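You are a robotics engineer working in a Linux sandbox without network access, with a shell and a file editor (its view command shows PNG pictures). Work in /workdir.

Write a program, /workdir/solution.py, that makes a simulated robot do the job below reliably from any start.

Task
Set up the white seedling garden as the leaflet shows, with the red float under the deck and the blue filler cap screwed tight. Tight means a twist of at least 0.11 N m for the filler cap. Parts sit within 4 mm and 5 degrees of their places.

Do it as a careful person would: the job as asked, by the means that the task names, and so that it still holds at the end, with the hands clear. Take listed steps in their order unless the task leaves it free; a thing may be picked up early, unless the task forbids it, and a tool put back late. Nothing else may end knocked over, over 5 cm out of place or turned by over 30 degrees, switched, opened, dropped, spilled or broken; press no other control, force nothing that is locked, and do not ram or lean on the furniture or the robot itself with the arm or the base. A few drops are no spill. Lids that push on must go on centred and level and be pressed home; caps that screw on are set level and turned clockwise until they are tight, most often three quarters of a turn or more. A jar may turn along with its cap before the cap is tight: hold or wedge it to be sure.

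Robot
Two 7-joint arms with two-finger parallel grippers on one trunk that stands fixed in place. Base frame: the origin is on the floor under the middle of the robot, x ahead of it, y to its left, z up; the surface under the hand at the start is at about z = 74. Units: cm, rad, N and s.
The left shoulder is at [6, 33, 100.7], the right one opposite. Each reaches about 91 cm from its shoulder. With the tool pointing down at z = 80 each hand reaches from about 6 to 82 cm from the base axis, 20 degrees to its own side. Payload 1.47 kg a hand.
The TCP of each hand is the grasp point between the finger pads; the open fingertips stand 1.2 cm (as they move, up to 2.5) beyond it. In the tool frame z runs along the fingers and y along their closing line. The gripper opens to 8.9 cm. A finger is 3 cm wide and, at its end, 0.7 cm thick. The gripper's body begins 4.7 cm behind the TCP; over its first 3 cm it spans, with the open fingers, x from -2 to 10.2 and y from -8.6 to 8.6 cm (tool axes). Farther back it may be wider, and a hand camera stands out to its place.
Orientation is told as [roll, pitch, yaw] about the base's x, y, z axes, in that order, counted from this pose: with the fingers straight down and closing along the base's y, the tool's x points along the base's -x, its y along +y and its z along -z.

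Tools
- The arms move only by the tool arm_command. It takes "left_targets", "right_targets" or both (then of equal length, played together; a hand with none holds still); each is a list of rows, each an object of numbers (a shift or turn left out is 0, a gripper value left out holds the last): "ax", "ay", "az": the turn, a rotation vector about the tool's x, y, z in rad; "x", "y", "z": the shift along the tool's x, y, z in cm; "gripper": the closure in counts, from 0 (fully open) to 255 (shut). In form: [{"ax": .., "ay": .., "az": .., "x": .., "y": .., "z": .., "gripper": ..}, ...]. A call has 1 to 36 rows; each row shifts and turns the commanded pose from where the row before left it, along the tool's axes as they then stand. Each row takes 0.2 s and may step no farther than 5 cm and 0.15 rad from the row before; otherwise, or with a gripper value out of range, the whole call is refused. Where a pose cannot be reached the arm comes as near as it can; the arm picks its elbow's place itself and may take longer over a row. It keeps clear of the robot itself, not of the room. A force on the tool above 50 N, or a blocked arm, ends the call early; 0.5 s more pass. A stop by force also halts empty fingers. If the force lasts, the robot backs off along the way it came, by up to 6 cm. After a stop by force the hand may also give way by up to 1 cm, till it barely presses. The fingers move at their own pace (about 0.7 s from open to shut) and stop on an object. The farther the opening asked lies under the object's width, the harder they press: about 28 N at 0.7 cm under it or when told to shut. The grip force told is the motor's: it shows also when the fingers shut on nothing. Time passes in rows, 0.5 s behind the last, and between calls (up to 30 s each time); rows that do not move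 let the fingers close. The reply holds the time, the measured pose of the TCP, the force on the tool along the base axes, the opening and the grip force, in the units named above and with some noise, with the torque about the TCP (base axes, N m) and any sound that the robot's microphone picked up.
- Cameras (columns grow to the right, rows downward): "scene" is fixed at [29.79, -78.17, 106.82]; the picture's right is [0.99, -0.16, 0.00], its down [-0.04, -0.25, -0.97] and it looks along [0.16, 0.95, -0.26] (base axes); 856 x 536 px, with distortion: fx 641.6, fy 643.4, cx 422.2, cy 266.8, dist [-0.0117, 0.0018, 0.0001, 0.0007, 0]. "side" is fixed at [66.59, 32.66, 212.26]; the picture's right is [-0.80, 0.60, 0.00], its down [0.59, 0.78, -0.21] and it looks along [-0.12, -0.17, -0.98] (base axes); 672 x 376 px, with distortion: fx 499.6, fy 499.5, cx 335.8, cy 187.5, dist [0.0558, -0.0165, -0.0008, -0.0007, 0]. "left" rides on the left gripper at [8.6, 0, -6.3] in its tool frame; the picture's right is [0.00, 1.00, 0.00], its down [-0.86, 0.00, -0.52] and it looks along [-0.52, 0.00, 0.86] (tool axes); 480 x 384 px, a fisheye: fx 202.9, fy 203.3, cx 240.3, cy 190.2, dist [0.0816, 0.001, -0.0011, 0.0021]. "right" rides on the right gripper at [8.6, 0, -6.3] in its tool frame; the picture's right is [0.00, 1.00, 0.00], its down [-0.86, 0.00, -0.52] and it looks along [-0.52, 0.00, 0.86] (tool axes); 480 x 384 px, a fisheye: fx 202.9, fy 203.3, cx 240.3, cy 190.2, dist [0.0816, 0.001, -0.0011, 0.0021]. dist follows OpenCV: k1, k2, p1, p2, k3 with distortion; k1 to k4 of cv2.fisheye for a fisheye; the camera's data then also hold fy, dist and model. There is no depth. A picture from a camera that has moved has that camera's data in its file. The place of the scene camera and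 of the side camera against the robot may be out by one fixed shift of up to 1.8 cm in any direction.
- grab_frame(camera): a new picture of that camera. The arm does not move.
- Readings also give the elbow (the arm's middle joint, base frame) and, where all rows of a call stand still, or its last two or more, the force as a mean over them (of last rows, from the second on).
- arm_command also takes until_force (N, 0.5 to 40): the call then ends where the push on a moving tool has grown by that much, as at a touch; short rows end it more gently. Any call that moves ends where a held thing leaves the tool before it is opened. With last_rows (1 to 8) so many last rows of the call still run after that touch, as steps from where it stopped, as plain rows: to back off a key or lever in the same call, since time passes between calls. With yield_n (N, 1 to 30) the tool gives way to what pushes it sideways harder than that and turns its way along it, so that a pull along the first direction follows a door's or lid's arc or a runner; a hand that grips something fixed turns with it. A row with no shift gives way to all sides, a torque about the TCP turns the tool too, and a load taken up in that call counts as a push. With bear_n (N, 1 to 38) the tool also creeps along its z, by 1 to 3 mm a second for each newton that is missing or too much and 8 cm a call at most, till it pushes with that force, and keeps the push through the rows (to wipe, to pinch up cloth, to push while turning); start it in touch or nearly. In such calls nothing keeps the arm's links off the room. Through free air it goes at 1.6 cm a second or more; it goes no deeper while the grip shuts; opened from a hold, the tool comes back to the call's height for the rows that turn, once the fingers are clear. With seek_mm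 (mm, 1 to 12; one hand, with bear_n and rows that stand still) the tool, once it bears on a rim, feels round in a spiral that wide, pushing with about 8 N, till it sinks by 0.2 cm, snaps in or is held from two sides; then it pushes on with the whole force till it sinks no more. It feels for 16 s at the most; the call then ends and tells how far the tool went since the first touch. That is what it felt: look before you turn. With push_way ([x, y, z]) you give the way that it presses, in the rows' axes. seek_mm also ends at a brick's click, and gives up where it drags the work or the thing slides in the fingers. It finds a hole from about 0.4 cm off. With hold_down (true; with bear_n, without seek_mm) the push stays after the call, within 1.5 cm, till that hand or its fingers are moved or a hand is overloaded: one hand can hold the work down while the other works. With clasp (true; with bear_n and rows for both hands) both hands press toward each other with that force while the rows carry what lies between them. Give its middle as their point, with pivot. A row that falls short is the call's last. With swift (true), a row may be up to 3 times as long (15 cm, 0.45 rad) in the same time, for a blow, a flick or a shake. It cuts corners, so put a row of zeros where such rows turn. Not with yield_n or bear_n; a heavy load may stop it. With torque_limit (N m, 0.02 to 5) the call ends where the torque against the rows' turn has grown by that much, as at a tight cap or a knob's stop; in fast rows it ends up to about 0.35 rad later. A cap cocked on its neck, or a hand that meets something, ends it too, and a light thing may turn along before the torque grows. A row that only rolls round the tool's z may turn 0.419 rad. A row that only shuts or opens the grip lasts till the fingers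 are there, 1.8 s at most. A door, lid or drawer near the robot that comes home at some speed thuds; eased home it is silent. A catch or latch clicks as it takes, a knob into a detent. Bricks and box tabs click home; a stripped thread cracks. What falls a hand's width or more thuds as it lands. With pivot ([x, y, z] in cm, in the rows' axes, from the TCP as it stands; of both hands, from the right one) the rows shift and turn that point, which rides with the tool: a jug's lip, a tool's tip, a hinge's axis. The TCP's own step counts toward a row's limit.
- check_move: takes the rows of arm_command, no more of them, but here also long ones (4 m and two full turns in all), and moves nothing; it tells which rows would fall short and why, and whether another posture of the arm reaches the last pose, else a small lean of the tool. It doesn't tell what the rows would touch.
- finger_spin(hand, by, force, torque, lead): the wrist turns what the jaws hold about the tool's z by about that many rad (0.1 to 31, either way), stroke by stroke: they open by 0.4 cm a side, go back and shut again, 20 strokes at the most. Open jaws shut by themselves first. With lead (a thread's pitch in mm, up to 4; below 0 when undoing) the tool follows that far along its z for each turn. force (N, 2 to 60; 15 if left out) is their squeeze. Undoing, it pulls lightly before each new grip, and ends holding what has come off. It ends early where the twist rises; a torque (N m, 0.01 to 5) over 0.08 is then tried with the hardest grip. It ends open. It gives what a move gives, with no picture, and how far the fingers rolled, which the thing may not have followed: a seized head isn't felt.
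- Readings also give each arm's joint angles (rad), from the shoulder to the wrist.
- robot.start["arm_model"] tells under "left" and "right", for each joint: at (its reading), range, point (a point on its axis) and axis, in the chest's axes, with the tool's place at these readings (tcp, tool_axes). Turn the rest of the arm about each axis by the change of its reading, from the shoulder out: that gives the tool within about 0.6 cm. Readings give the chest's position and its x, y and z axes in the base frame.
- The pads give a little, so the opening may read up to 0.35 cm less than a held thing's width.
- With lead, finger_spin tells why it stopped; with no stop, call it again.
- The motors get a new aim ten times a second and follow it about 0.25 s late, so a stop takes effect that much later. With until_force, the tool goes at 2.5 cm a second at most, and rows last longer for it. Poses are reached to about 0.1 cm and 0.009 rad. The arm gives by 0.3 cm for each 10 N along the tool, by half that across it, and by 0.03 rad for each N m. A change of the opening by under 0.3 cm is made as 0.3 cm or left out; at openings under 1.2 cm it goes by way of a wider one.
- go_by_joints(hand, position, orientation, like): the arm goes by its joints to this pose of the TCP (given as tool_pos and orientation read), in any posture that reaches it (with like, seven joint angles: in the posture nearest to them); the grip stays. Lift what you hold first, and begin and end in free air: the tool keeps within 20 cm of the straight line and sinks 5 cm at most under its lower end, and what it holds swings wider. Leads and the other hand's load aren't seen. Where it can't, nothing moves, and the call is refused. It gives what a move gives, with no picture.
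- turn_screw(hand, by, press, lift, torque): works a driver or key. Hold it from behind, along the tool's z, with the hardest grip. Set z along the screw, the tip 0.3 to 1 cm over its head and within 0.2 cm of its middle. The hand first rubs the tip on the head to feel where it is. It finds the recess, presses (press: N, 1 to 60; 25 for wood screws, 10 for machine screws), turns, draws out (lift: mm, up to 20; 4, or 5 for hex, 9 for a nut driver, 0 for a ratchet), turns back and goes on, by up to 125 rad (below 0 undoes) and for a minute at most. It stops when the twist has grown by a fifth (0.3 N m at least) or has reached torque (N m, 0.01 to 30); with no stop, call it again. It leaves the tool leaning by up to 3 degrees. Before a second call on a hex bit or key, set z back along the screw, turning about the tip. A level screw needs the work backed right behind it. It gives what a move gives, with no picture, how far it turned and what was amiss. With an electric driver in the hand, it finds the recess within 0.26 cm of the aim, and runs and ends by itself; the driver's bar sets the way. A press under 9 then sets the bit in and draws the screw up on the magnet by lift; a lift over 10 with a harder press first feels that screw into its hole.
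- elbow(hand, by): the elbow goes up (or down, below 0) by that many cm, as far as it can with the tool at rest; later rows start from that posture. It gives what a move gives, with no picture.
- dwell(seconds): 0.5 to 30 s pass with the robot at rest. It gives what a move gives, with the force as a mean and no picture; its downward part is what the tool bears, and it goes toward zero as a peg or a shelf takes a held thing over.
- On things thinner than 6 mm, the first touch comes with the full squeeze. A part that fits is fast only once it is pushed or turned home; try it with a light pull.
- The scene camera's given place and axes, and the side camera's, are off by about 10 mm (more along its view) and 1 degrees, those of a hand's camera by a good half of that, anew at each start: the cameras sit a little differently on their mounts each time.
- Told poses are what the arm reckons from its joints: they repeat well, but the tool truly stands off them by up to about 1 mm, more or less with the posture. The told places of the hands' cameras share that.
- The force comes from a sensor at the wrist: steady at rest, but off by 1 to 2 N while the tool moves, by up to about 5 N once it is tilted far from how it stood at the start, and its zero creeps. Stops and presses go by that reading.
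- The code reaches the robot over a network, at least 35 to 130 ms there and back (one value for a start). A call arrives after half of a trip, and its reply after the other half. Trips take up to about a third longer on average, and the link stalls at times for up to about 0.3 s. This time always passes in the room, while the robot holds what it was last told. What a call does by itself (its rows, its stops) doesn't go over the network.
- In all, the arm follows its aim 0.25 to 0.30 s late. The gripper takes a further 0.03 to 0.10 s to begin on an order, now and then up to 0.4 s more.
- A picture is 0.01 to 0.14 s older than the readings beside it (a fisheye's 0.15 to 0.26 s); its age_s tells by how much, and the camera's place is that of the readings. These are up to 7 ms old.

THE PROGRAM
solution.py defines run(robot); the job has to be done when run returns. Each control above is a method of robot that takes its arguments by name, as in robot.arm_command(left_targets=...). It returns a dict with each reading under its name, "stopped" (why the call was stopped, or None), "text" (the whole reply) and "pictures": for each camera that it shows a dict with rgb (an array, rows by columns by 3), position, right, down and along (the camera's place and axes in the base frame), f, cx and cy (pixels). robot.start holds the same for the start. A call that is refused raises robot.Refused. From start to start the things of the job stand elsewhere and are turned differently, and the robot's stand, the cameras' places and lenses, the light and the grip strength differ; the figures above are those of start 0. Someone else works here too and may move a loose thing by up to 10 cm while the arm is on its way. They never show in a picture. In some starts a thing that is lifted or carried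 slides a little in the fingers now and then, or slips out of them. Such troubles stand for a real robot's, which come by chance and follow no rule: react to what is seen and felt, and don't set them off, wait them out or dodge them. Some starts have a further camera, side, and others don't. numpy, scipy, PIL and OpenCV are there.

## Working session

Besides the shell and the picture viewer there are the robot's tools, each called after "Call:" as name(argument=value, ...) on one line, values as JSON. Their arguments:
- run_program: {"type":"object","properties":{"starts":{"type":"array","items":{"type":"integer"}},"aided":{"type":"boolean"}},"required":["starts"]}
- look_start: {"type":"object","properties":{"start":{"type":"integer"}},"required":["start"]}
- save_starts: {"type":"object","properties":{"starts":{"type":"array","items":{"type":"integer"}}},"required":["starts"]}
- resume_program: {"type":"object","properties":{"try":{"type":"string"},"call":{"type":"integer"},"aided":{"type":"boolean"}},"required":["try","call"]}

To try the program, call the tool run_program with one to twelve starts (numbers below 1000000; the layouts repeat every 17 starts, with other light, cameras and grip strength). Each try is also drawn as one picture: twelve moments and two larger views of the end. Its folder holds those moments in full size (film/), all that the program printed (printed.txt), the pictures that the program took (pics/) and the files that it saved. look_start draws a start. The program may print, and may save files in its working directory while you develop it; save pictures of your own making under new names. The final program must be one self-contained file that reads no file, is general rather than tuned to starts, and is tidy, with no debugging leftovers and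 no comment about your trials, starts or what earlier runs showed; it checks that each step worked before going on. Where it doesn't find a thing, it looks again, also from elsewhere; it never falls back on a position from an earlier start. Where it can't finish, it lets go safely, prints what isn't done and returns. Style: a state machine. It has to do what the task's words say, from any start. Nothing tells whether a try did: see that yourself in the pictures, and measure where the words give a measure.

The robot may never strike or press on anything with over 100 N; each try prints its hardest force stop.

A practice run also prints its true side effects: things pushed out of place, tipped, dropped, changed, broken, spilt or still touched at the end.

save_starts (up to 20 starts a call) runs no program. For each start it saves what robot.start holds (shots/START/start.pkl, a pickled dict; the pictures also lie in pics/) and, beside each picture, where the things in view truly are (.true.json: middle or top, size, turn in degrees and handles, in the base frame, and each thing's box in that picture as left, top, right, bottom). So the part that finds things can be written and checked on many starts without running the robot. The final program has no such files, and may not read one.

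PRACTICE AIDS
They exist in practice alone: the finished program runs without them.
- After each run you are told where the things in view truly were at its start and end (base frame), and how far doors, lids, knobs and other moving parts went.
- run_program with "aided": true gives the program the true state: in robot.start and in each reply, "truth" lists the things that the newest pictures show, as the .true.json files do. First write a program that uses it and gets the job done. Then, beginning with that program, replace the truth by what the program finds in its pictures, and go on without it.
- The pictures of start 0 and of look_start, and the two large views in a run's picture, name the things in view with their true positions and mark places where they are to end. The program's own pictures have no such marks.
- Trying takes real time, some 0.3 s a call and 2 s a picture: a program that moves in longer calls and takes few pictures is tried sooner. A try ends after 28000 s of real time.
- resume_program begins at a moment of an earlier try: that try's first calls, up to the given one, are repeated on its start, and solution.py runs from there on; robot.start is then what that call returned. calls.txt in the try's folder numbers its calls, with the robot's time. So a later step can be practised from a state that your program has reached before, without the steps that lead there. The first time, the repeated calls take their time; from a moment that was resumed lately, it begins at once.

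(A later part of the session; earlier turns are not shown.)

```bash
cd /workdir && cat src/j_job.py
```

```text
# ---------------------------------------------------------------- the state machine

TOUCH, TIGHT, SEATED = 4.0, 0.2, 0.4
MOST_SETBACKS = 7
# Where to aim in turn, against the seat, when a part lands on a rim.
FEEL = ((0, 0), (0.15, 0), (-0.15, 0), (0, 0.15), (0, -0.15), (0.3, 0), (-0.3, 0))
# Shifts along the tool's x and z, and turns about its y, by which a part may have slid.
SMALL_SLIDES = list(product((-1.2, 0, 1.2), (-1.2, 0, 1.2), (0,)))
ALL_SLIDES = list(product((-1.6, 0, 1.6), (-4.5, -3, -1.5, 0, 1.5), (-0.8, -0.4, 0, 0.4, 0.8)))


class Job:
    """Each state is a method that returns the next state; a Setback leads to recover."""

    def __init__(self, robot):
        self.room = Room(robot)
        self.placed, self.spots, self.setbacks, self.record = {}, [], 0, 0
        self.step = self.part = self.plan = self.origin = self.heading = None
        self.targets, self.views, self.misses, self.usual_share = [], [], 0, 1.0

    def run(self, state):
        while state:
            try:
                state = state()
            except (Setback, self.room.robot.Refused) as trouble:
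                print(f"Setback: {trouble}")
                self.setbacks += 1
                state = self.recover if self.setbacks < MOST_SETBACKS else self.finish

    @property
    def hand(self):
        return self.plan.hand

    def open_steps(self):
        """The steps that are still to do, stage by stage."""
        stages = ([step for step in stage if step.name not in self.placed] for stage in STAGES)
        return [stage for stage in stages if stage]

    def seat_of(self, step):
        return self.placed[step.base].frame @ step.seat if step.base else step.seat

    def targets_for(self, step, part):
        """Where the part may be taken, best first: its seat, or places left free on the table."""
        stands, targets = 0 in part.kind.leans, []
        leans = (LYING, 0) if not stands else (0, LYING)[:len(part.kind.leans)]
        for lean, spot in product(leans, self.spots):
            target = aside(part.kind, spot, lean)
            others = Bodies(self.room.scenery([part]))
            spheres = beads(placed(target.seat, part.kind.solids))
            if (others.distance(spheres[:, :3]) - spheres[:, 3]).min() > 2:
                targets.append(target)
        return [step] * (not stands or lean_of(part.frame) < TOPPLED) + targets

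    def lookouts(self):
        """Points over the table, on each hand's side, that show all of it between them."""
        return [np.array([x, y, TABLE]) for x in (58, 72, 46) for y in (-22, 24)]

    # Finding the parts

    def survey(self):
        """Find all things on the table, and how the hands' cameras sit."""
        room = self.room
        room.things, room.unknown, views = [], UNSURVEYED, list(room.first_views)
        for hand, point in zip((room.right, room.left), self.lookouts()[2 * (self.setbacks % 3):]):
            views += hand.look_round(point, 44, (0, hand.arm.sign * np.pi / 2, np.pi))
            hand.rest()
        deck, tank = Thing(DECK), Thing(TANK)
        for deck.frame, _ in spot(deck, views, [], STANDING, room.top)[:1]:
            room.orient(deck, views[2:3], with_mount(1.0))
        room.things.append(deck)
        room.calibrate(room.right, deck, views, 1.0)
        room.calibrate(room.left, deck, views, 0.1)
        room.find_table([view for view in views if view.hand is room.left])
        if room.add(lambda: Thing(BAR), views) + room.add(lambda: tank, views) + room.add(loaded_rack, views):
            raise Setback("the tank, the lamp bar or the rack isn't to be seen")
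        room.orient(tank, views, standing(0.3))
        behind = (tank.frame[0, 3] + 5, room.top[0, 1] - 10), room.top[1]
        room.add(leaflet, views, 2, behind, yaws=np.arange(-1.8, -1.3, 0.05))
        room.unknown = []
        for hand in room.hands:
            close = hand.look_round(deck.frame[:3, 3], 22, np.arange(4) * np.pi / 2)
            hand.rest()
            room.calibrate(hand, deck, close, 0.1, 0.3)
            views += close
        for kind, count in ((FLOAT, 1), (CAP, 1), (CUP, 3), (PLUG, 3), (DOME, 3)):
            room.missing.update((part, []) for part in room.add(lambda: Thing(kind), views, count))
        room.tank = self.placed["tank"] = tank
        self.setbacks = 0
        return self.choose

    def search(self):
        """Look for what is missing: first round where it was last known, then all over."""
        room, views = self.room, []
        last = [np.r_[thing.middle[:2], TABLE] for thing, haunts in room.missing.items() if haunts]
        for point, distance in [(point, 34) for point in last[:1]] + [(point, 44) for point in self.lookouts()]:
            views = views[-3:] + room.look(point, distance)
            if views:
                room.take_stock(views)
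                for thing in list(room.missing):
                    room.refind(thing, views)
            if not room.missing:
                return self.examine if self.plan and self.hand.riders else self.choose
        print(f"The {next(iter(room.missing)).name} is nowhere to be seen.")
        return self.finish

    # Taking a part to its seat

    def choose(self):
        """Take up the next open step, with the part that has farthest to go."""
        room = self.room
        if room.missing:
            return self.search
        if not self.open_steps():
            return self.finish
        options = [(step, part, self.targets_for(step, part)) for step in self.open_steps()[0]
                   for part in room.things if part.kind is step.kind and part not in self.placed.values()]
        for step, part, _ in options:
            if step.kind is not CAP and is_at(part, self.seat_of(step)):
                part.mount(self.placed[step.base], step.seat)
                self.placed[step.name] = part
                return self.choose
        options.sort(key=lambda option: -norm((self.seat_of(option[0]) - option[1].frame)[:3, 3]))
        for direct in (True, False):
            for step, self.part, targets in options:
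                for index, self.step in enumerate(targets):
                    if (self.step is step) == direct:
                        self.plan = plan_for(room, self.part, self.step, self.seat_of(self.step))
                        if self.plan:
                            self.targets = targets[index:]
                            return self.approach
        print(f"No hand has a way to take the {self.part.name}.")
        return self.finish

    def approach(self):
        """Bring the open hand over the part, and see whether it is still there."""
        room, hand, part = self.room, self.hand, self.part
        hand.other.rest()
        if self.step.long:
            seat = self.seat_of(self.step)
            views = hand.look_round(seat[:3, 3], 20, yaw_of(seat) + np.array([0, np.pi]))
            room.refit(room.tank, views or room.look(seat[:3, 3], 26), 0.5)
        way = way_to_part(self.plan, part, room.obstacles(hand, [part]))
        if np.isinf(way.cost):
            raise Setback(f"there is no way to the {part.name}")
        part.frame = way.frame
        hand.set_opening(self.plan.grip.opening)
        hand.travel(way.joints)
        self.views = [hand.picture()]
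        room.refit(part, self.views, 0.5)
        return self.grasp

    def grasp(self):
        """Reach in with another look on the way, close the fingers and lift the part."""
        room, hand, part = self.room, self.hand, self.part
        _, _, grip, hold = self.plan
        hand.shift(raised(part.frame @ hold, 7.5))
        for height in (3.5, 0):
            if hand.shift(raised(part.frame @ hold, height), until_force=TOUCH):
                raise Setback(f"the hand met something on its way to the {part.name}")
            self.views.append(hand.picture())
            room.refit(part, self.views, 0.1)
        hand.shift(part.frame @ hold)
        if (part.middle - part.floor)[2] < 0.3:
            hand.shift(raised(hand.frame, -0.5), step=0.1, until_force=2)
            hand.shift(raised(hand.frame, 0.1))
        hand.set_opening(0)
        if abs(hand.opening - grip.width + 0.15) > 0.45:
            raise Setback(f"the fingers didn't close on the {part.name}")
        if not part.base and lean_of(part.frame) < 0.02 and part.floor < TABLE + 0.1:
            self.spots.append(part.frame)
            self.spots = sorted(self.spots, key=lambda spot: norm(spot[:2, 3] - (45, 0)))[:4]
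        self.origin = part.frame
        part.mount(hand)
        part.local = pose((0, -carry(part.local, grip.point)[1], 0)) @ part.local
        self.misses, self.usual_share = 0, 1.0
        if hand.shift(raised(hand.frame, PICK_RISE), step=2.5) or not hand.grips:
            raise Setback(f"the {part.name} didn't come along")
        return self.carry

    def carry(self):
        """Bring the part over the first of its targets that it can reach as it is held."""
        room, hand = self.room, self.hand
        plan = self.plan._replace(hold=inverse(self.part.local))
        for target in self.targets:
            seat = self.seat_of(target)
            for drop in np.arange(target.drop, max(target.drop, target.fall) + 0.1, 0.7):
                self.step = target._replace(drop=drop)
                way = way_to_seat(plan, self.step, seat, room.obstacles(hand))
                if np.isfinite(way.cost):
                    self.heading = pose(rotation=seat[:3, :3].T @ way.frame[:3, :3])
                    with suppress(Unreachable):
                        hand.travel(way.joints)
                        return self.aim if target.base else self.put_down
        raise Setback(f"there is no way to put the {self.part.name} anywhere")

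    def goal(self, height):
        """The tool's pose that holds the part so high over its seat."""
        seat = self.seat_of(self.step) @ pose((*FEEL[self.misses % len(FEEL)], 0)) @ self.heading
        return raised(seat, height) @ inverse(self.part.local)

    def height(self):
        """How far the held part is above where the fingers should bring it."""
        return (self.part.frame - self.seat_of(self.step))[2, 3] - self.step.drop

    def fit_load(self, views, others, slides):
        """The matches of the held part where it is thought to be, and where it may have slid."""
        hand, part = self.hand, self.part
        held = HELD_LONG if part.kind in (DECK, BAR) else HELD
        kept = fit(part, views, others, held, hand.frame)
        if kept.share > 0.75:
            return kept, kept
        frames = [hand.frame @ nudge((x, 0, z, 0, swing, 0)) @ part.local for x, z, swing in slides]
        return kept, fit_from(frames, part, views, others, np.maximum(SLID, held), hand.frame)

    def aim(self):
        """Measure the seat, and the part in the fingers, and line them up."""
        room, hand, part, step = self.room, self.hand, self.part, self.step
        views = []
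        for doubt in (0.5, 0.1):
            views.append(hand.picture())
            if not hand.grips:
                raise Setback(f"the {part.name} isn't in the hand")
            kept, slid = self.fit_load([view.carried() for view in views], [], SMALL_SLIDES)
            if kept.share < min(self.usual_share - 0.15, max(0.5, slid.share - 0.22)):
                self.usual_share = kept.share
                raise Setback(f"the {part.name} seems to have slid in the fingers")
            if kept.share > (0.55 if step.long else 0.7):
                part.frame = kept.frame
            if not step.long:
                room.refit(room.tank, views, doubt)
            if hand.shift(self.goal(max(step.lead, step.drop) + 0.7), until_force=TOUCH):
                raise Setback(f"the {part.name} met something over its seat")
        return self.seat

    def seat(self):
        """Lower the part into its seat; if it stays on a rim, aim anew, a little to one side."""
        hand, step = self.hand, self.step
        hand.shift(self.goal(step.drop - 0.4 * bool(step.push)), step=0.2, until_force=TOUCH)
        if step.push:
            seek = {"seek_mm": step.seek} if step.seek and self.height() > SEATED else {}
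            hand.press(step.push, **seek)
            hand.ease()
        if not hand.grips:
            raise Setback(f"the {step.name} slipped out")
        if -0.3 < self.height() < SEATED:
            return self.tighten if step.kind is CAP else self.release
        hand.shift(raised(hand.frame, step.lead + 2.5 - step.drop - self.height()), step=0.5)
        self.misses += 1
        if self.misses == len(FEEL):
            raise Setback(f"the {step.name} doesn't go in")
        return self.examine if self.misses == (1 if step.seek else 3) else self.aim

    def tighten(self):
        """Turn the cap clockwise, stroke by stroke, bearing down so that the tank stays put."""
        room, hand, cap = self.room, self.hand, self.part
        _, _, grip, hold = self.plan
        centre = self.seat_of(self.step)[:3, 3] + 0.15 * UP
        obstacles = Bodies(room.obstacles(hand, room.tank.group()))
        for stroke in range(24):
            slack, first = hand.twist(centre), hand.frame
            angle = hand.swing_room(centre, -1, hand.beads(), obstacles) + 0.45
            if angle < 0 and hand.swing(centre, angle, 0.09, torque_limit=0.15, **hand.bearing(6)):
                for _ in range(8):
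                    hand.swing(centre, -0.06, 0.03, **hand.bearing(6))
                    if hand.twist(centre) - slack > TIGHT:
                        hand.ease()
                        if stroke:
                            return self.release
                        hand.swing(centre, yaw_of(first @ inverse(hand.frame)) % (2 * np.pi) + 0.3, 0.09)
                        raise Setback("the cap is cocked on its neck")
            hand.ease()
            hand.set_opening(grip.width + RELEASE_ROOM)
            hand.shift(upright(*centre, yaw_of(cap.frame)) @ hold)
            hand.swing(centre, hand.swing_room(centre, 1, hand.beads(), obstacles), 0.14)
            hand.shift(upright(*centre, yaw_of(cap.frame)) @ hold)
            hand.set_opening(0)
            cap.local = inverse(hold)
            if not hand.grips:
                break
        raise Setback("the cap doesn't get tight")

    def let_go(self):
        hand = self.hand
        hand.set_opening(self.plan.grip.width + RELEASE_ROOM)
        self.part.mount(None)
        hand.shift(raised(hand.frame, 7), step=2)

    def release(self):
        self.let_go()
        self.part.mount(self.placed[self.step.base], self.step.seat)
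        return self.check

    def check(self):
        """See that the part has its seat; at a stage's end, that all in sight still have theirs."""
        room, part, kind = self.room, self.part, self.step.kind
        views, stage_done = [self.hand.picture()], len(self.open_steps()[0]) == 1
        self.placed[self.step.name] = part
        room.refit(room.tank, views, 0.1)
        if stage_done or not room.is_seated(part, views):
            views += room.look(room.tank.middle + 4 * UP, 30 if kind in (POST, BAR) else 24,
                               (-0.8, 0.8), 0.55 if kind is FLOAT else 0.8)
            room.refit(room.tank, views, 0.1)
            kinds = [kind] if self.open_steps() else [DOME, *MARKERS, POST, BAR]
            for name, other in list(self.placed.items()):
                if other.kind in kinds and not room.is_seated(other, views):
                    room.miss(self.placed.pop(name))
        if room.missing:
            raise Setback(f"the {next(iter(room.missing)).name} isn't in its seat")
        if len(self.placed) > self.record:
            self.record, self.setbacks = len(self.placed), 0
        return self.choose

    # Mending what went wrong

    def examine(self):
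        """Have the other hand's camera tell how the part sits in the fingers."""
        room, hand, part = self.room, self.hand, self.part
        own = hand.picture()
        views = room.look(part.middle, 24, (-1.2, -0.4, 0.4, 1.2), 1.0)
        hand.other.rest()
        others = room.scenery([part]) + hand.solids(hand.joints)
        kept, slid = self.fit_load([own] + views, others, ALL_SLIDES)
        if not hand.grips:
            raise Setback(f"the {part.name} isn't in the hand")
        if slid.share > max(kept.share + 0.08, FOUND):
            part.frame = slid.frame
            self.usual_share = fit(part, [own], [], HELD, hand.frame).share
        elif kept.share > FOUND:
            part.frame = kept.frame
        if views and self.step.long:
            room.refit(room.tank, views, 0.3)
        return self.carry

    def put_down(self):
        """Set the part on the table, and see how it comes to rest."""
        hand = self.hand
        self.misses = 0
        hand.shift(self.goal(self.step.drop + 3))
        hand.shift(self.goal(self.step.drop - 1), step=0.3, until_force=TOUCH)
        hand.ease()
        self.let_go()
        self.room.miss(self.part)
        self.setbacks += 1
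        return self.search if self.setbacks < MOST_SETBACKS else self.finish

    def recover(self):
        """Get the hand clear. A held part is carried on, or put down; any other is looked for."""
        room, part = self.room, self.part
        if not room.tank:
            return self.survey
        if self.plan and self.hand.riders and self.hand.grips:
            self.hand.shift(raised(self.hand.frame, 3), until_force=8)
            if room.missing:
                return self.search
            if self.misses >= len(FEEL) or self.setbacks > 2:
                self.targets = [target for target in self.targets if not target.base] or self.targets
            return self.examine
        if self.plan and part not in self.placed.values():
            if self.hand.opening < self.plan.grip.width + 0.3:
                self.hand.set_opening(self.plan.grip.width + RELEASE_ROOM)
            if self.hand.frame[2, 3] < part.middle[2] + 8:
                self.hand.shift(raised(self.hand.frame, 8), until_force=8)
            if self.hand.riders:
                room.miss(part, self.origin, self.seat_of(self.step))
            elif part in room.things:
                room.miss(part)
        return self.choose

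    def finish(self):
        """Leave the hands empty and clear, and tell what isn't done."""
        troubles = (Setback, self.room.robot.Refused)
        for hand in self.room.hands:
            with suppress(*troubles):
                if hand.riders:
                    hand.shift(raised(hand.frame, TABLE - self.part.floor), step=0.5, until_force=TOUCH)
                    self.let_go()
        for hand in sorted(self.room.hands, key=lambda hand: -hand.frame[0, 3]):
            with suppress(*troubles):
                hand.rest()
        left = [step.name for stage in self.open_steps() for step in stage]
        print("Not done: " + ", ".join(left) if left else "The garden is set up.")


def run(robot):
    job = Job(robot)
    job.run(job.survey)
```

```bash
cd /workdir && cat src/g_hand.py src/e_arm.py
```

```text
# ---------------------------------------------------------------- moving a hand

CAMERA_SPOT, CAMERA_LEAN = np.array([8.65, 0.0, -6.3]), 0.544
GRIP_COUNTS = ((0.0, 0.6, 1.2, 2.6, 4.68, 6.81, 8.89), (255, 240, 220, 180, 120, 60, 0))
MOST_ROWS, GIVE = 36, 0.06
SLANT_CHOICES = np.array([0, -0.25, 0.2])
JOINT_REACH = np.array([1, 1, 1, 1, 0.5, 0.5, 0.2])
CLUTTER = block(200, 300, 0, TABLE + 7.2, x=115)


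def rows_between(start, goal, step=4.0):
    """The rows of arm_command that lead straight from one pose to another."""
    spin = turn_of(inverse(start) @ goal)
    shift = start[:3, :3].T @ (goal - start)[:3, 3]
    count = min(int(max(norm(shift) / step, norm(spin) / 0.13)) + 1, MOST_ROWS)
    values = [np.r_[turn(-spin * k / count) @ shift, spin] / count for k in range(count)]
    return [dict(zip(("x", "y", "z", "ax", "ay", "az"), row.tolist())) for row in values]


class Hand:
    """One arm with its gripper and camera."""

    def __init__(self, room, side):
        self.room, self.side, self.riders = room, side, []
        self.arm = Arm(room.readings, side)
        self.home, self.aim = self.joints, self.frame
        self.correction, self.doubt, self.wood = np.eye(4), 0.8, np.zeros(3)

    def reading(self, name):
        return np.array(self.room.readings[f"{self.side}_{name}"], float)

    @property
    def other(self):
        return self.room.hands[self.side == "left"]

    @property
    def frame(self):
        rotation = Rotation.from_euler("xyz", self.reading("orientation")).as_matrix()
        return pose(self.reading("tool_pos"), rotation @ TOOL_DOWN)

    @property
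    def joints(self):
        return self.reading("joint angles")

    @property
    def opening(self):
        return float(self.reading("gripper_width"))

    @property
    def grips(self):
        """Whether the fingers press on something."""
        return self.opening > 0.15 and self.reading("grip_force") > 5

    def beads(self, opening=None):
        return np.vstack([PALM_BEADS, finger_beads(self.opening if opening is None else opening)])

    def solids(self, joints):
        centres, radii = self.arm.spheres(joints[None], self.beads()[::2])
        return [peg(r, z - r, z + r, x, y) for (x, y, z), r in zip(centres[0], radii)]

    # Planning

    def gaps(self, joints, obstacles, spheres):
        """How far each sphere of the arm and hand keeps from the obstacles, in each posture."""
        centres, radii = self.arm.spheres(joints, spheres)
        gaps = obstacles.distance(centres) - radii
        own = len(self.arm.bulk)
        trunk = Bodies([peg(9, 0, self.arm.shoulder[2] + 6, *self.arm.shoulder[:2])])
        gaps[:, own:] = np.minimum(gaps[:, own:], trunk.distance(centres[:, own:]) - radii[own:])
        return gaps

    def postures(self, strokes, obstacles, spheres):
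        """For each stroke, a row of tool poses, the cost and first posture of its best way."""
        strokes, ways = np.asarray(strokes), len(ELBOW_OFFSETS)
        goals, offsets = np.repeat(strokes, ways, axis=0), np.tile(ELBOW_OFFSETS, len(strokes))
        wrists = goals[..., :3, 3] - 24.7 * goals[..., :3, 2]
        alive = np.flatnonzero((norm(wrists - self.arm.shoulder) < 72.5).all(axis=1))
        costs, first = 0.02 * np.abs(offsets), self.arm.seeds(goals[:, 0])
        joints, own = first[alive], len(self.arm.bulk)
        for k in range(goals.shape[1]):
            if not len(alive):
                break
            joints, good = self.arm.solve(goals[alive, k], joints, None if k else offsets[alive])
            if not k:
                first[alive] = joints
                costs[alive] += 0.04 * np.abs(joints - self.joints).sum(axis=1)
            gaps = self.gaps(joints, obstacles, spheres)
            cramped = np.maximum(1 - gaps[:, :own].min(axis=1) / 4, 0) ** 2
            cramped += np.maximum(1 - gaps[:, own:].min(axis=1) / 1.0, 0) ** 2
            cramped += np.maximum(1 - self.arm.slack(joints) / 0.5, 0) ** 2
            cramped += np.maximum(1 - np.abs(joints[:, 5]) / 0.4, 0) ** 2
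            costs[alive] += 3 * cramped / goals.shape[1]
            good &= gaps.min(axis=1) > 0
            alive, joints = alive[good], joints[good]
        costs[np.setdiff1d(np.arange(len(costs)), alive)] = np.inf
        best = np.argmin(costs.reshape(-1, ways), axis=1) + ways * np.arange(len(strokes))
        return costs[best], first[best]

    def swing_room(self, centre, sense, spheres, obstacles):
        """How far the tool can turn about the upright line through a point, up to half a turn."""
        joints, about = self.joints[None], pose(centre)
        for angle in sense * np.arange(1, 22) * 0.15:
            goal = about @ upright(0, 0, 0, angle) @ inverse(about) @ self.frame
            joints, good = self.arm.solve(goal[None], joints)
            if not good[0] or self.gaps(joints, obstacles, spheres).min() < 0:
                break
        return angle - sense * 0.15

    def lifted(self, joints):
        """Postures with the tool raised, and drawn in a little where the arm is stretched."""
        tool = self.arm.tools(joints[None])[0]
        inward = (self.arm.shoulder - tool[:3, 3]) * (1, 1, 0)
        inward = unit(inward) * np.clip((norm(inward) - 55) / 40, 0, 0.4)
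        found = []
        for height in (4, 8, 13, 19, 26):
            goal = pose(height * (UP + inward * (height > 4))) @ tool
            (joints,), (good,) = self.arm.solve(goal[None], joints[None])
            found += [joints] * bool(good)
        return found

    def detours(self, start, goal):
        """High postures between two others, with the elbow in all its places."""
        middle = self.arm.tools((start + goal)[None] / 2)[0]
        spots = [(*middle[:2, 3], middle[2, 3] + 8), (42, 20 * self.arm.sign, TABLE + 40)]
        tools = np.repeat([pose(spot, middle[:3, :3]) for spot in spots], len(ELBOW_OFFSETS), 0)
        joints, _ = self.arm.solve(tools, self.arm.seeds(tools), np.tile(ELBOW_OFFSETS, 2))
        joints[:, 6] = (start[6] + goal[6]) / 2
        return joints[self.arm.slack(joints) > 0.12]

    def leg(self, start, goal):
        """Postures from one to another; with a load they keep it level and on a straight line."""
        ends = self.arm.tools(np.array([start, goal]))
        count = int(norm((ends[1] - ends[0])[:3, 3]) / 12 + np.abs(goal - start)[:6].max()) + 1
        shares = np.linspace(0, 1, 1 + (count if self.riders else 1))[:, None]
        joints = start + shares * (goal - start)
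        if len(joints) > 2:
            tools, wanted = self.arm.tools(joints), ends[0] + shares[..., None] * (ends[1] - ends[0])
            for tool, between in zip(tools, wanted):
                upward = tool[:3, :3] @ unit(between[2, :3])
                tool[:] = pose(between[:3, 3], turn(np.cross(upward, UP)) @ tool[:3, :3])
            solved, good = self.arm.solve(tools[1:-1], joints[1:-1])
            joints[1:-1][good] = solved[good]
        return joints

    def sweep(self, postures):
        """The postures that the arm passes; None if the tool would stray or sag on the way."""
        passed = []
        for start, goal in zip(postures, postures[1:]):
            shares = np.linspace(0, 1, 4 + int(np.abs(goal - start) @ JOINT_REACH / 0.04))[:, None]
            passed.append(start + shares * (goal - start))
            path = self.arm.tools(passed[-1])[:, :3, 3]
            if (norm(path - path[0] - shares * (path[-1] - path[0])).max() > 15
                    or path[:, 2].min() < min(path[0, 2], path[-1, 2]) - 3.5):
                return None
        return np.vstack(passed)

    def route(self, goal):
        """The postures to stop at on the way to a goal posture."""
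        start, spheres = self.joints, self.beads()
        for load in self.riders:
            spheres = np.vstack([spheres, beads(load.solids(self.frame))])
        solids = self.room.obstacles(self)
        near, wide = Bodies(solids), Bodies(solids + [CLUTTER])
        ends = self.gaps(np.array([start, goal]), near, spheres)
        wanted = np.r_[np.zeros(len(self.arm.bulk)), np.full(len(spheres), 1.2)]
        sides = [[start] + self.lifted(start), [goal] + self.lifted(goal), self.detours(start, goal)]
        nodes = np.vstack(sides)
        side = np.repeat([0, 1, 2], [len(postures) for postures in sides])
        spans = np.abs(nodes[:, None] - nodes) @ JOINT_REACH
        places = self.arm.tools(nodes)[:, :3, 3]
        lengths, last, legs = spans + 0.3, len(sides[0]), {}

        def passable(a, b):
            legs[a, b] = self.leg(nodes[a], nodes[b])
            joints = self.sweep(legs[a, b])
            short = norm((places[a] - places[b])[:2]) < 4 and spans[a, b] < 0.3
            local = short or side[a] == side[b] < 2
            allowed = np.min([wanted] + [ends[k] - 0.3 for k in {side[a], side[b]} - {2}
                                         if local or {a, b} & {0, last}], axis=0)
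            return joints is not None and (self.gaps(joints, near if local else wide, spheres) > allowed).all()

        while True:
            _, before = dijkstra(lengths, indices=last, return_predecessors=True)
            chain = [0]
            while chain[-1] not in (last, -9999):
                chain.append(before[chain[-1]])
            if chain[-1] != last:
                raise Unreachable(f"the {self.side} arm has no clear way")
            for a, b in zip(chain, chain[1:]):
                if (a, b) not in legs and not passable(a, b):
                    lengths[a, b] = lengths[b, a] = np.inf
                    break
            else:
                return np.vstack([legs[pair][1:] for pair in zip(chain, chain[1:])])

    # Acting

    def travel(self, goal):
        """Go to a posture through free air."""
        for joints in self.route(goal):
            tool = self.arm.tools(joints[None])[0]
            angles = Rotation.from_matrix(tool[:3, :3] @ TOOL_DOWN).as_euler("xyz")
            stopped = self.room.call("go_by_joints", hand=self.side, position=tool[:3, 3].tolist(),
                                     orientation=angles.tolist(), like=joints.tolist())
            self.aim = tool
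            if stopped or self.riders and not self.grips:
                raise Setback(f"the {self.side} arm was stopped, or lost its load, on its way")

    def command(self, rows, **options):
        """Play rows; tells why they were cut short, if they were."""
        stopped = self.room.call("arm_command", **{self.side + "_targets": rows}, **options)
        if stopped or "bear_n" in options:
            self.aim = self.frame
        return stopped

    def shift(self, goal, step=4.0, **options):
        """Move the tool straight to a pose."""
        miss = inverse(self.frame) @ self.aim
        start = self.aim if norm(miss[:3, 3]) + 20 * norm(turn_of(miss)) < 0.25 else self.frame
        self.aim = goal
        return self.command(rows_between(start, goal, step), **options)

    def swing(self, centre, angle, step, **options):
        """Turn the tool about the upright line through a point."""
        count = min(int(abs(angle) / step) + 1, MOST_ROWS)
        row = dict(zip(("ax", "ay", "az"), (self.frame[2, :3] * angle / count).tolist()))
        pivot = carry(inverse(self.frame), centre).tolist()
        self.aim = upright(*centre, angle) @ pose(-centre) @ self.aim
        return self.command([row] * count, pivot=pivot, **options)

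    def bearing(self, force):
        """The options that make the tool push straight down with a force."""
        return {"bear_n": force, "push_way": (-self.frame[2, :3]).tolist()}

    def twist(self, centre):
        """The mean torque on the tool about the upright line through a point."""
        self.room.call("dwell", seconds=0.5)
        lever = (self.frame[:3, 3] - centre) / 100
        return (self.reading("torque") + np.cross(lever, self.reading("wrist_force")))[2]

    def press(self, force, **options):
        self.command([{"z": 0.0}] * 4, **self.bearing(force), **options)

    def ease(self):
        """Take the strain of a push off the arm, so that it won't sink when the fingers open."""
        self.command(rows_between(self.frame, raised(self.frame, GIVE * self.reading("wrist_force")[2])))
        self.aim = self.frame

    def set_opening(self, opening):
        self.command([{"gripper": int(round(np.interp(opening, *GRIP_COUNTS)))}])

    def picture(self):
        self.room.call("dwell", seconds=0.5)
        return View(self, self.room.robot.grab_frame(camera=self.side)["pictures"][self.side])

    def look_at(self, point, distance, bearing, slant):
        """Take a picture of a point, looking along about this bearing and this far off upright."""
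        tools = []
        for heading, lean in product(bearing + np.array([0, -0.3, 0.3]), slant + SLANT_CHOICES):
            rotation = turn(heading * UP) @ turn((0, CAMERA_LEAN - lean, 0)) @ TOOL_DOWN
            sight = rotation @ (-np.sin(CAMERA_LEAN), 0, np.cos(CAMERA_LEAN))
            tools.append([pose(point - distance * sight - rotation @ CAMERA_SPOT, rotation)])
        obstacles = Bodies(self.room.obstacles(self) + [CLUTTER])
        costs, joints = self.postures(tools, obstacles, self.beads() + (0, 0, 0, 1.5))
        costs += np.tile(0.2 * np.arange(len(SLANT_CHOICES)), 3)
        if np.isinf(costs.min()):
            raise Unreachable(f"the {self.side} camera can't be brought into place")
        self.travel(joints[np.argmin(costs)])
        return self.picture()

    def look_round(self, point, distance, bearings, slant=0.55):
        """Pictures of a point from each of the bearings that the hand can take."""
        views = []
        for bearing in bearings:
            with suppress(Unreachable):
                views.append(self.look_at(np.array(point), distance, bearing, slant))
        return views

    def rest(self):
        """Go out of the other hand's way."""
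        y = min(32, self.room.wall - 22) if self.side == "left" else -46
        if norm(self.frame[:3, 3] - (30, y, 114)) > 2:
            tools = [[upright(30, y, 114, yaw) @ pose(rotation=TOOL_DOWN)] for yaw in range(6)]
            costs, joints = self.postures(tools, Bodies(self.room.obstacles(self)), self.beads())
            self.travel(joints[np.argmin(costs)])
        self.home = self.joints


# ---------------------------------------------------------------- the arms' geometry

FULL_OPENING = 8.9
ARM_MARGIN, HAND_MARGIN = 1.5, 0.1
ELBOW_OFFSETS = (0.0, -6.0, 6.0, -12.0, 12.0, -19.0, 19.0)


def fingertip(opening):
    """How far the fingertips stand beyond the TCP."""
    return np.sqrt(5.5 ** 2 - (opening / 2 - 0.9) ** 2) - 3.0


def finger_beads(opening):
    """Spheres (x, y, z, radius) for the fingers and their knuckles, in the tool frame."""
    tip, y = fingertip(opening), opening / 2
    rows = [(x, y + 0.35, tip - z, 0.4) for x in (-1.1, -0.4, 0.4, 1.1) for z in (0.35, 1.1)]
    rows += [(x, y + 0.7, tip - z, 0.75) for x in (-0.75, 0.75) for z in (2.2, 3.3, 4.4)]
    rows += [(0, y + 1.7, tip - 5.6, 1.5), (0, 4.0 + 0.72 * y, tip - 7.2, 1.6)]
    return np.vstack([rows, np.multiply(rows, (1, -1, 1, 1))])


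PALM_BEADS = np.array(
    [(0, y, -7.1, 2.7) for y in (-2.9, 0, 2.9)] + [(0, y, -10.8, 3.2) for y in (-2.3, 2.3)]
    + [(0, y, -15, 3.9) for y in (-1.5, 1.5)]
    + [(-3.8, 0, -9.7, 2.7), (9.3, 0, -8.1, 2.4), (6.8, 0, -10, 1.1), (4.8, 0, -11.3, 1.1)])


class Arm:
    """The kinematics and bulk of one arm, for many postures at once."""

    def __init__(self, start, side):
        model = start["arm_model"][side]
        chest = pose(start["chest position"], np.transpose(start["chest axes"]))
        self.sign = 1 if side == "left" else -1
        self.zero, self.limits = np.array(model["at"]), np.array(model["range"])
        self.points = carry(chest, model["point"])
        self.axes = unit(np.array(model["axis"]) @ chest[:3, :3].T)
        self.tip = chest @ pose(model["tcp"], turn(turn_of(np.transpose(model["tool_axes"]))))
        self.twists = np.zeros((7, 4, 4))
        self.twists[:, :3, :3] = np.cross(np.eye(3), self.axes[:, None])
        self.twists[:, :3, 3] = np.cross(self.points, self.axes)
        self.shoulder = shoulder = self.points[0]
        elbow, wrist = self.points[3], self.points[4]
        _, back, down, out, rear, across, _ = self.axes * self.sign
        self.bulk = [
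            (0, shoulder - 6.5 * back, 5.5), (1, shoulder - 10 * down - 6.5 * back, 5.5),
            (1, shoulder - 19 * down, 5.0), (2, elbow - 3 * out, 5.0),
            (2, elbow - 3 * out + 7 * down, 5.0), (3, elbow + 7.5 * out, 5.0),
            (3, wrist + 27 * rear + 7.5 * out, 4.5), (3, wrist + 27 * rear, 4.5),
            (3, wrist + 17 * rear, 4.3), (4, wrist + 7 * rear + 6 * across, 4.0),
            (4, wrist + 5.5 * across, 4.5), (4, wrist - 1.5 * across, 4.5),
            (6, carry(self.tip, (0, 0, -26)), 4.3), (6, carry(self.tip, (0, 0, -19)), 4.3)]

    def links(self, joints):
        """How each link has moved from the model's posture."""
        angles = (joints - self.zero)[..., None, None]
        links = np.eye(4) + np.sin(angles) * self.twists
        links += (1 - np.cos(angles)) * (self.twists @ self.twists)
        for k in range(1, 7):
            links[:, k] = links[:, k - 1] @ links[:, k]
        return links

    def tools(self, joints):
        return self.links(joints)[:, 6] @ self.tip

    def spheres(self, joints, hand):
        """The centres and radii of the arm's spheres, followed by those of the hand."""
        links = self.links(joints)
        centres = [links[:, k, :3, :3] @ centre + links[:, k, :3, 3] for k, centre, _ in self.bulk]
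        tools = links[:, 6] @ self.tip
        held = hand[:, :3] @ tools[:, :3, :3].swapaxes(1, 2) + tools[:, None, :3, 3]
        radii = np.r_[[radius + ARM_MARGIN for _, _, radius in self.bulk], hand[:, 3] + HAND_MARGIN]
        return np.concatenate([np.stack(centres, axis=1), held], axis=1), radii

    def seeds(self, goals):
        """Elbow-up postures that point toward the goals."""
        away = goals[:, :3, 3] - 24.7 * goals[:, :3, 2] - self.shoulder
        bearing = np.arctan2(away[:, 1], away[:, 0])
        reach = np.clip((norm(away) - 35) / 35, 0, 1)
        joints = np.tile([0.0, -0.4, 0.0, 2.2, 0.0, 1.3, 0.1], (len(goals), 1))
        joints[:, 0] = -self.sign * bearing
        return joints + reach[:, None] * np.array([0, 1.4, 0, -1.5, 0, -0.2, 0])

    def solve(self, goals, joints, offsets=None):
        """Postures that reach the goals from the given ones, and which of them do.

        With offsets, the elbow is drawn that far sideways out of the arm's upright plane.
        """
        joints = np.array(joints, float)
        sideways = unit(np.cross(UP, goals[:, :3, 3] - 24.7 * goals[:, :3, 2] - self.shoulder))
        for count in range(10 if offsets is None else 22):
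            links = self.links(joints)
            tools = links[:, 6] @ self.tip
            axes = np.einsum("nkij,kj->nki", links[..., :3, :3], self.axes)
            points = np.einsum("nkij,kj->nki", links[..., :3, :3], self.points) + links[..., :3, 3]
            sine = np.cross(tools[:, :3, :3], goals[:, :3, :3], axis=1).sum(axis=2) / 2
            cosine = (np.sum(tools[:, :3, :3] * goals[:, :3, :3], axis=(1, 2)) - 1) / 2
            error = np.zeros((len(goals), 7))
            slope = np.zeros((len(goals), 7, 7))
            error[:, :3] = (goals - tools)[:, :3, 3] / 30
            error[:, 3:6] = unit(sine) * np.arctan2(norm(sine), cosine)[:, None]
            slope[..., :3] = np.cross(axes, tools[:, None, :3, 3] - points) / 30
            slope[..., 3:6] = axes
            if offsets is not None and count < 15:
                swing = np.cross(axes[:, :3], points[:, 3:4] - points[:, :3])
                slope[:, :3, 6] = np.einsum("nki,ni->nk", swing, sideways) / 120
                error[:, 6] = (offsets - np.sum((points[:, 3] - self.shoulder) * sideways, 1)) / 120
            damping = (2e-4 + 0.03 * norm(error[:, :6]))[:, None, None] * np.eye(7)
            step = np.linalg.solve(slope @ slope.swapaxes(1, 2) + damping, slope @ error[..., None])
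            joints += step[..., 0] / np.maximum(1, np.abs(step[:, :6]).max(axis=1) / 0.5)
        if offsets is not None:
            joints[:, 6] = wrap(joints[:, 6])
        return joints, (norm(error[:, :6]) < 2e-3) & (self.slack(joints) > 0.12)

    def slack(self, joints):
        """How far the postures are from a joint's limit or from a straight elbow."""
        room = np.minimum(joints - self.limits[:, 0], self.limits[:, 1] - joints)
        return np.minimum(room.min(axis=1), joints[:, 3] - 0.58)
```

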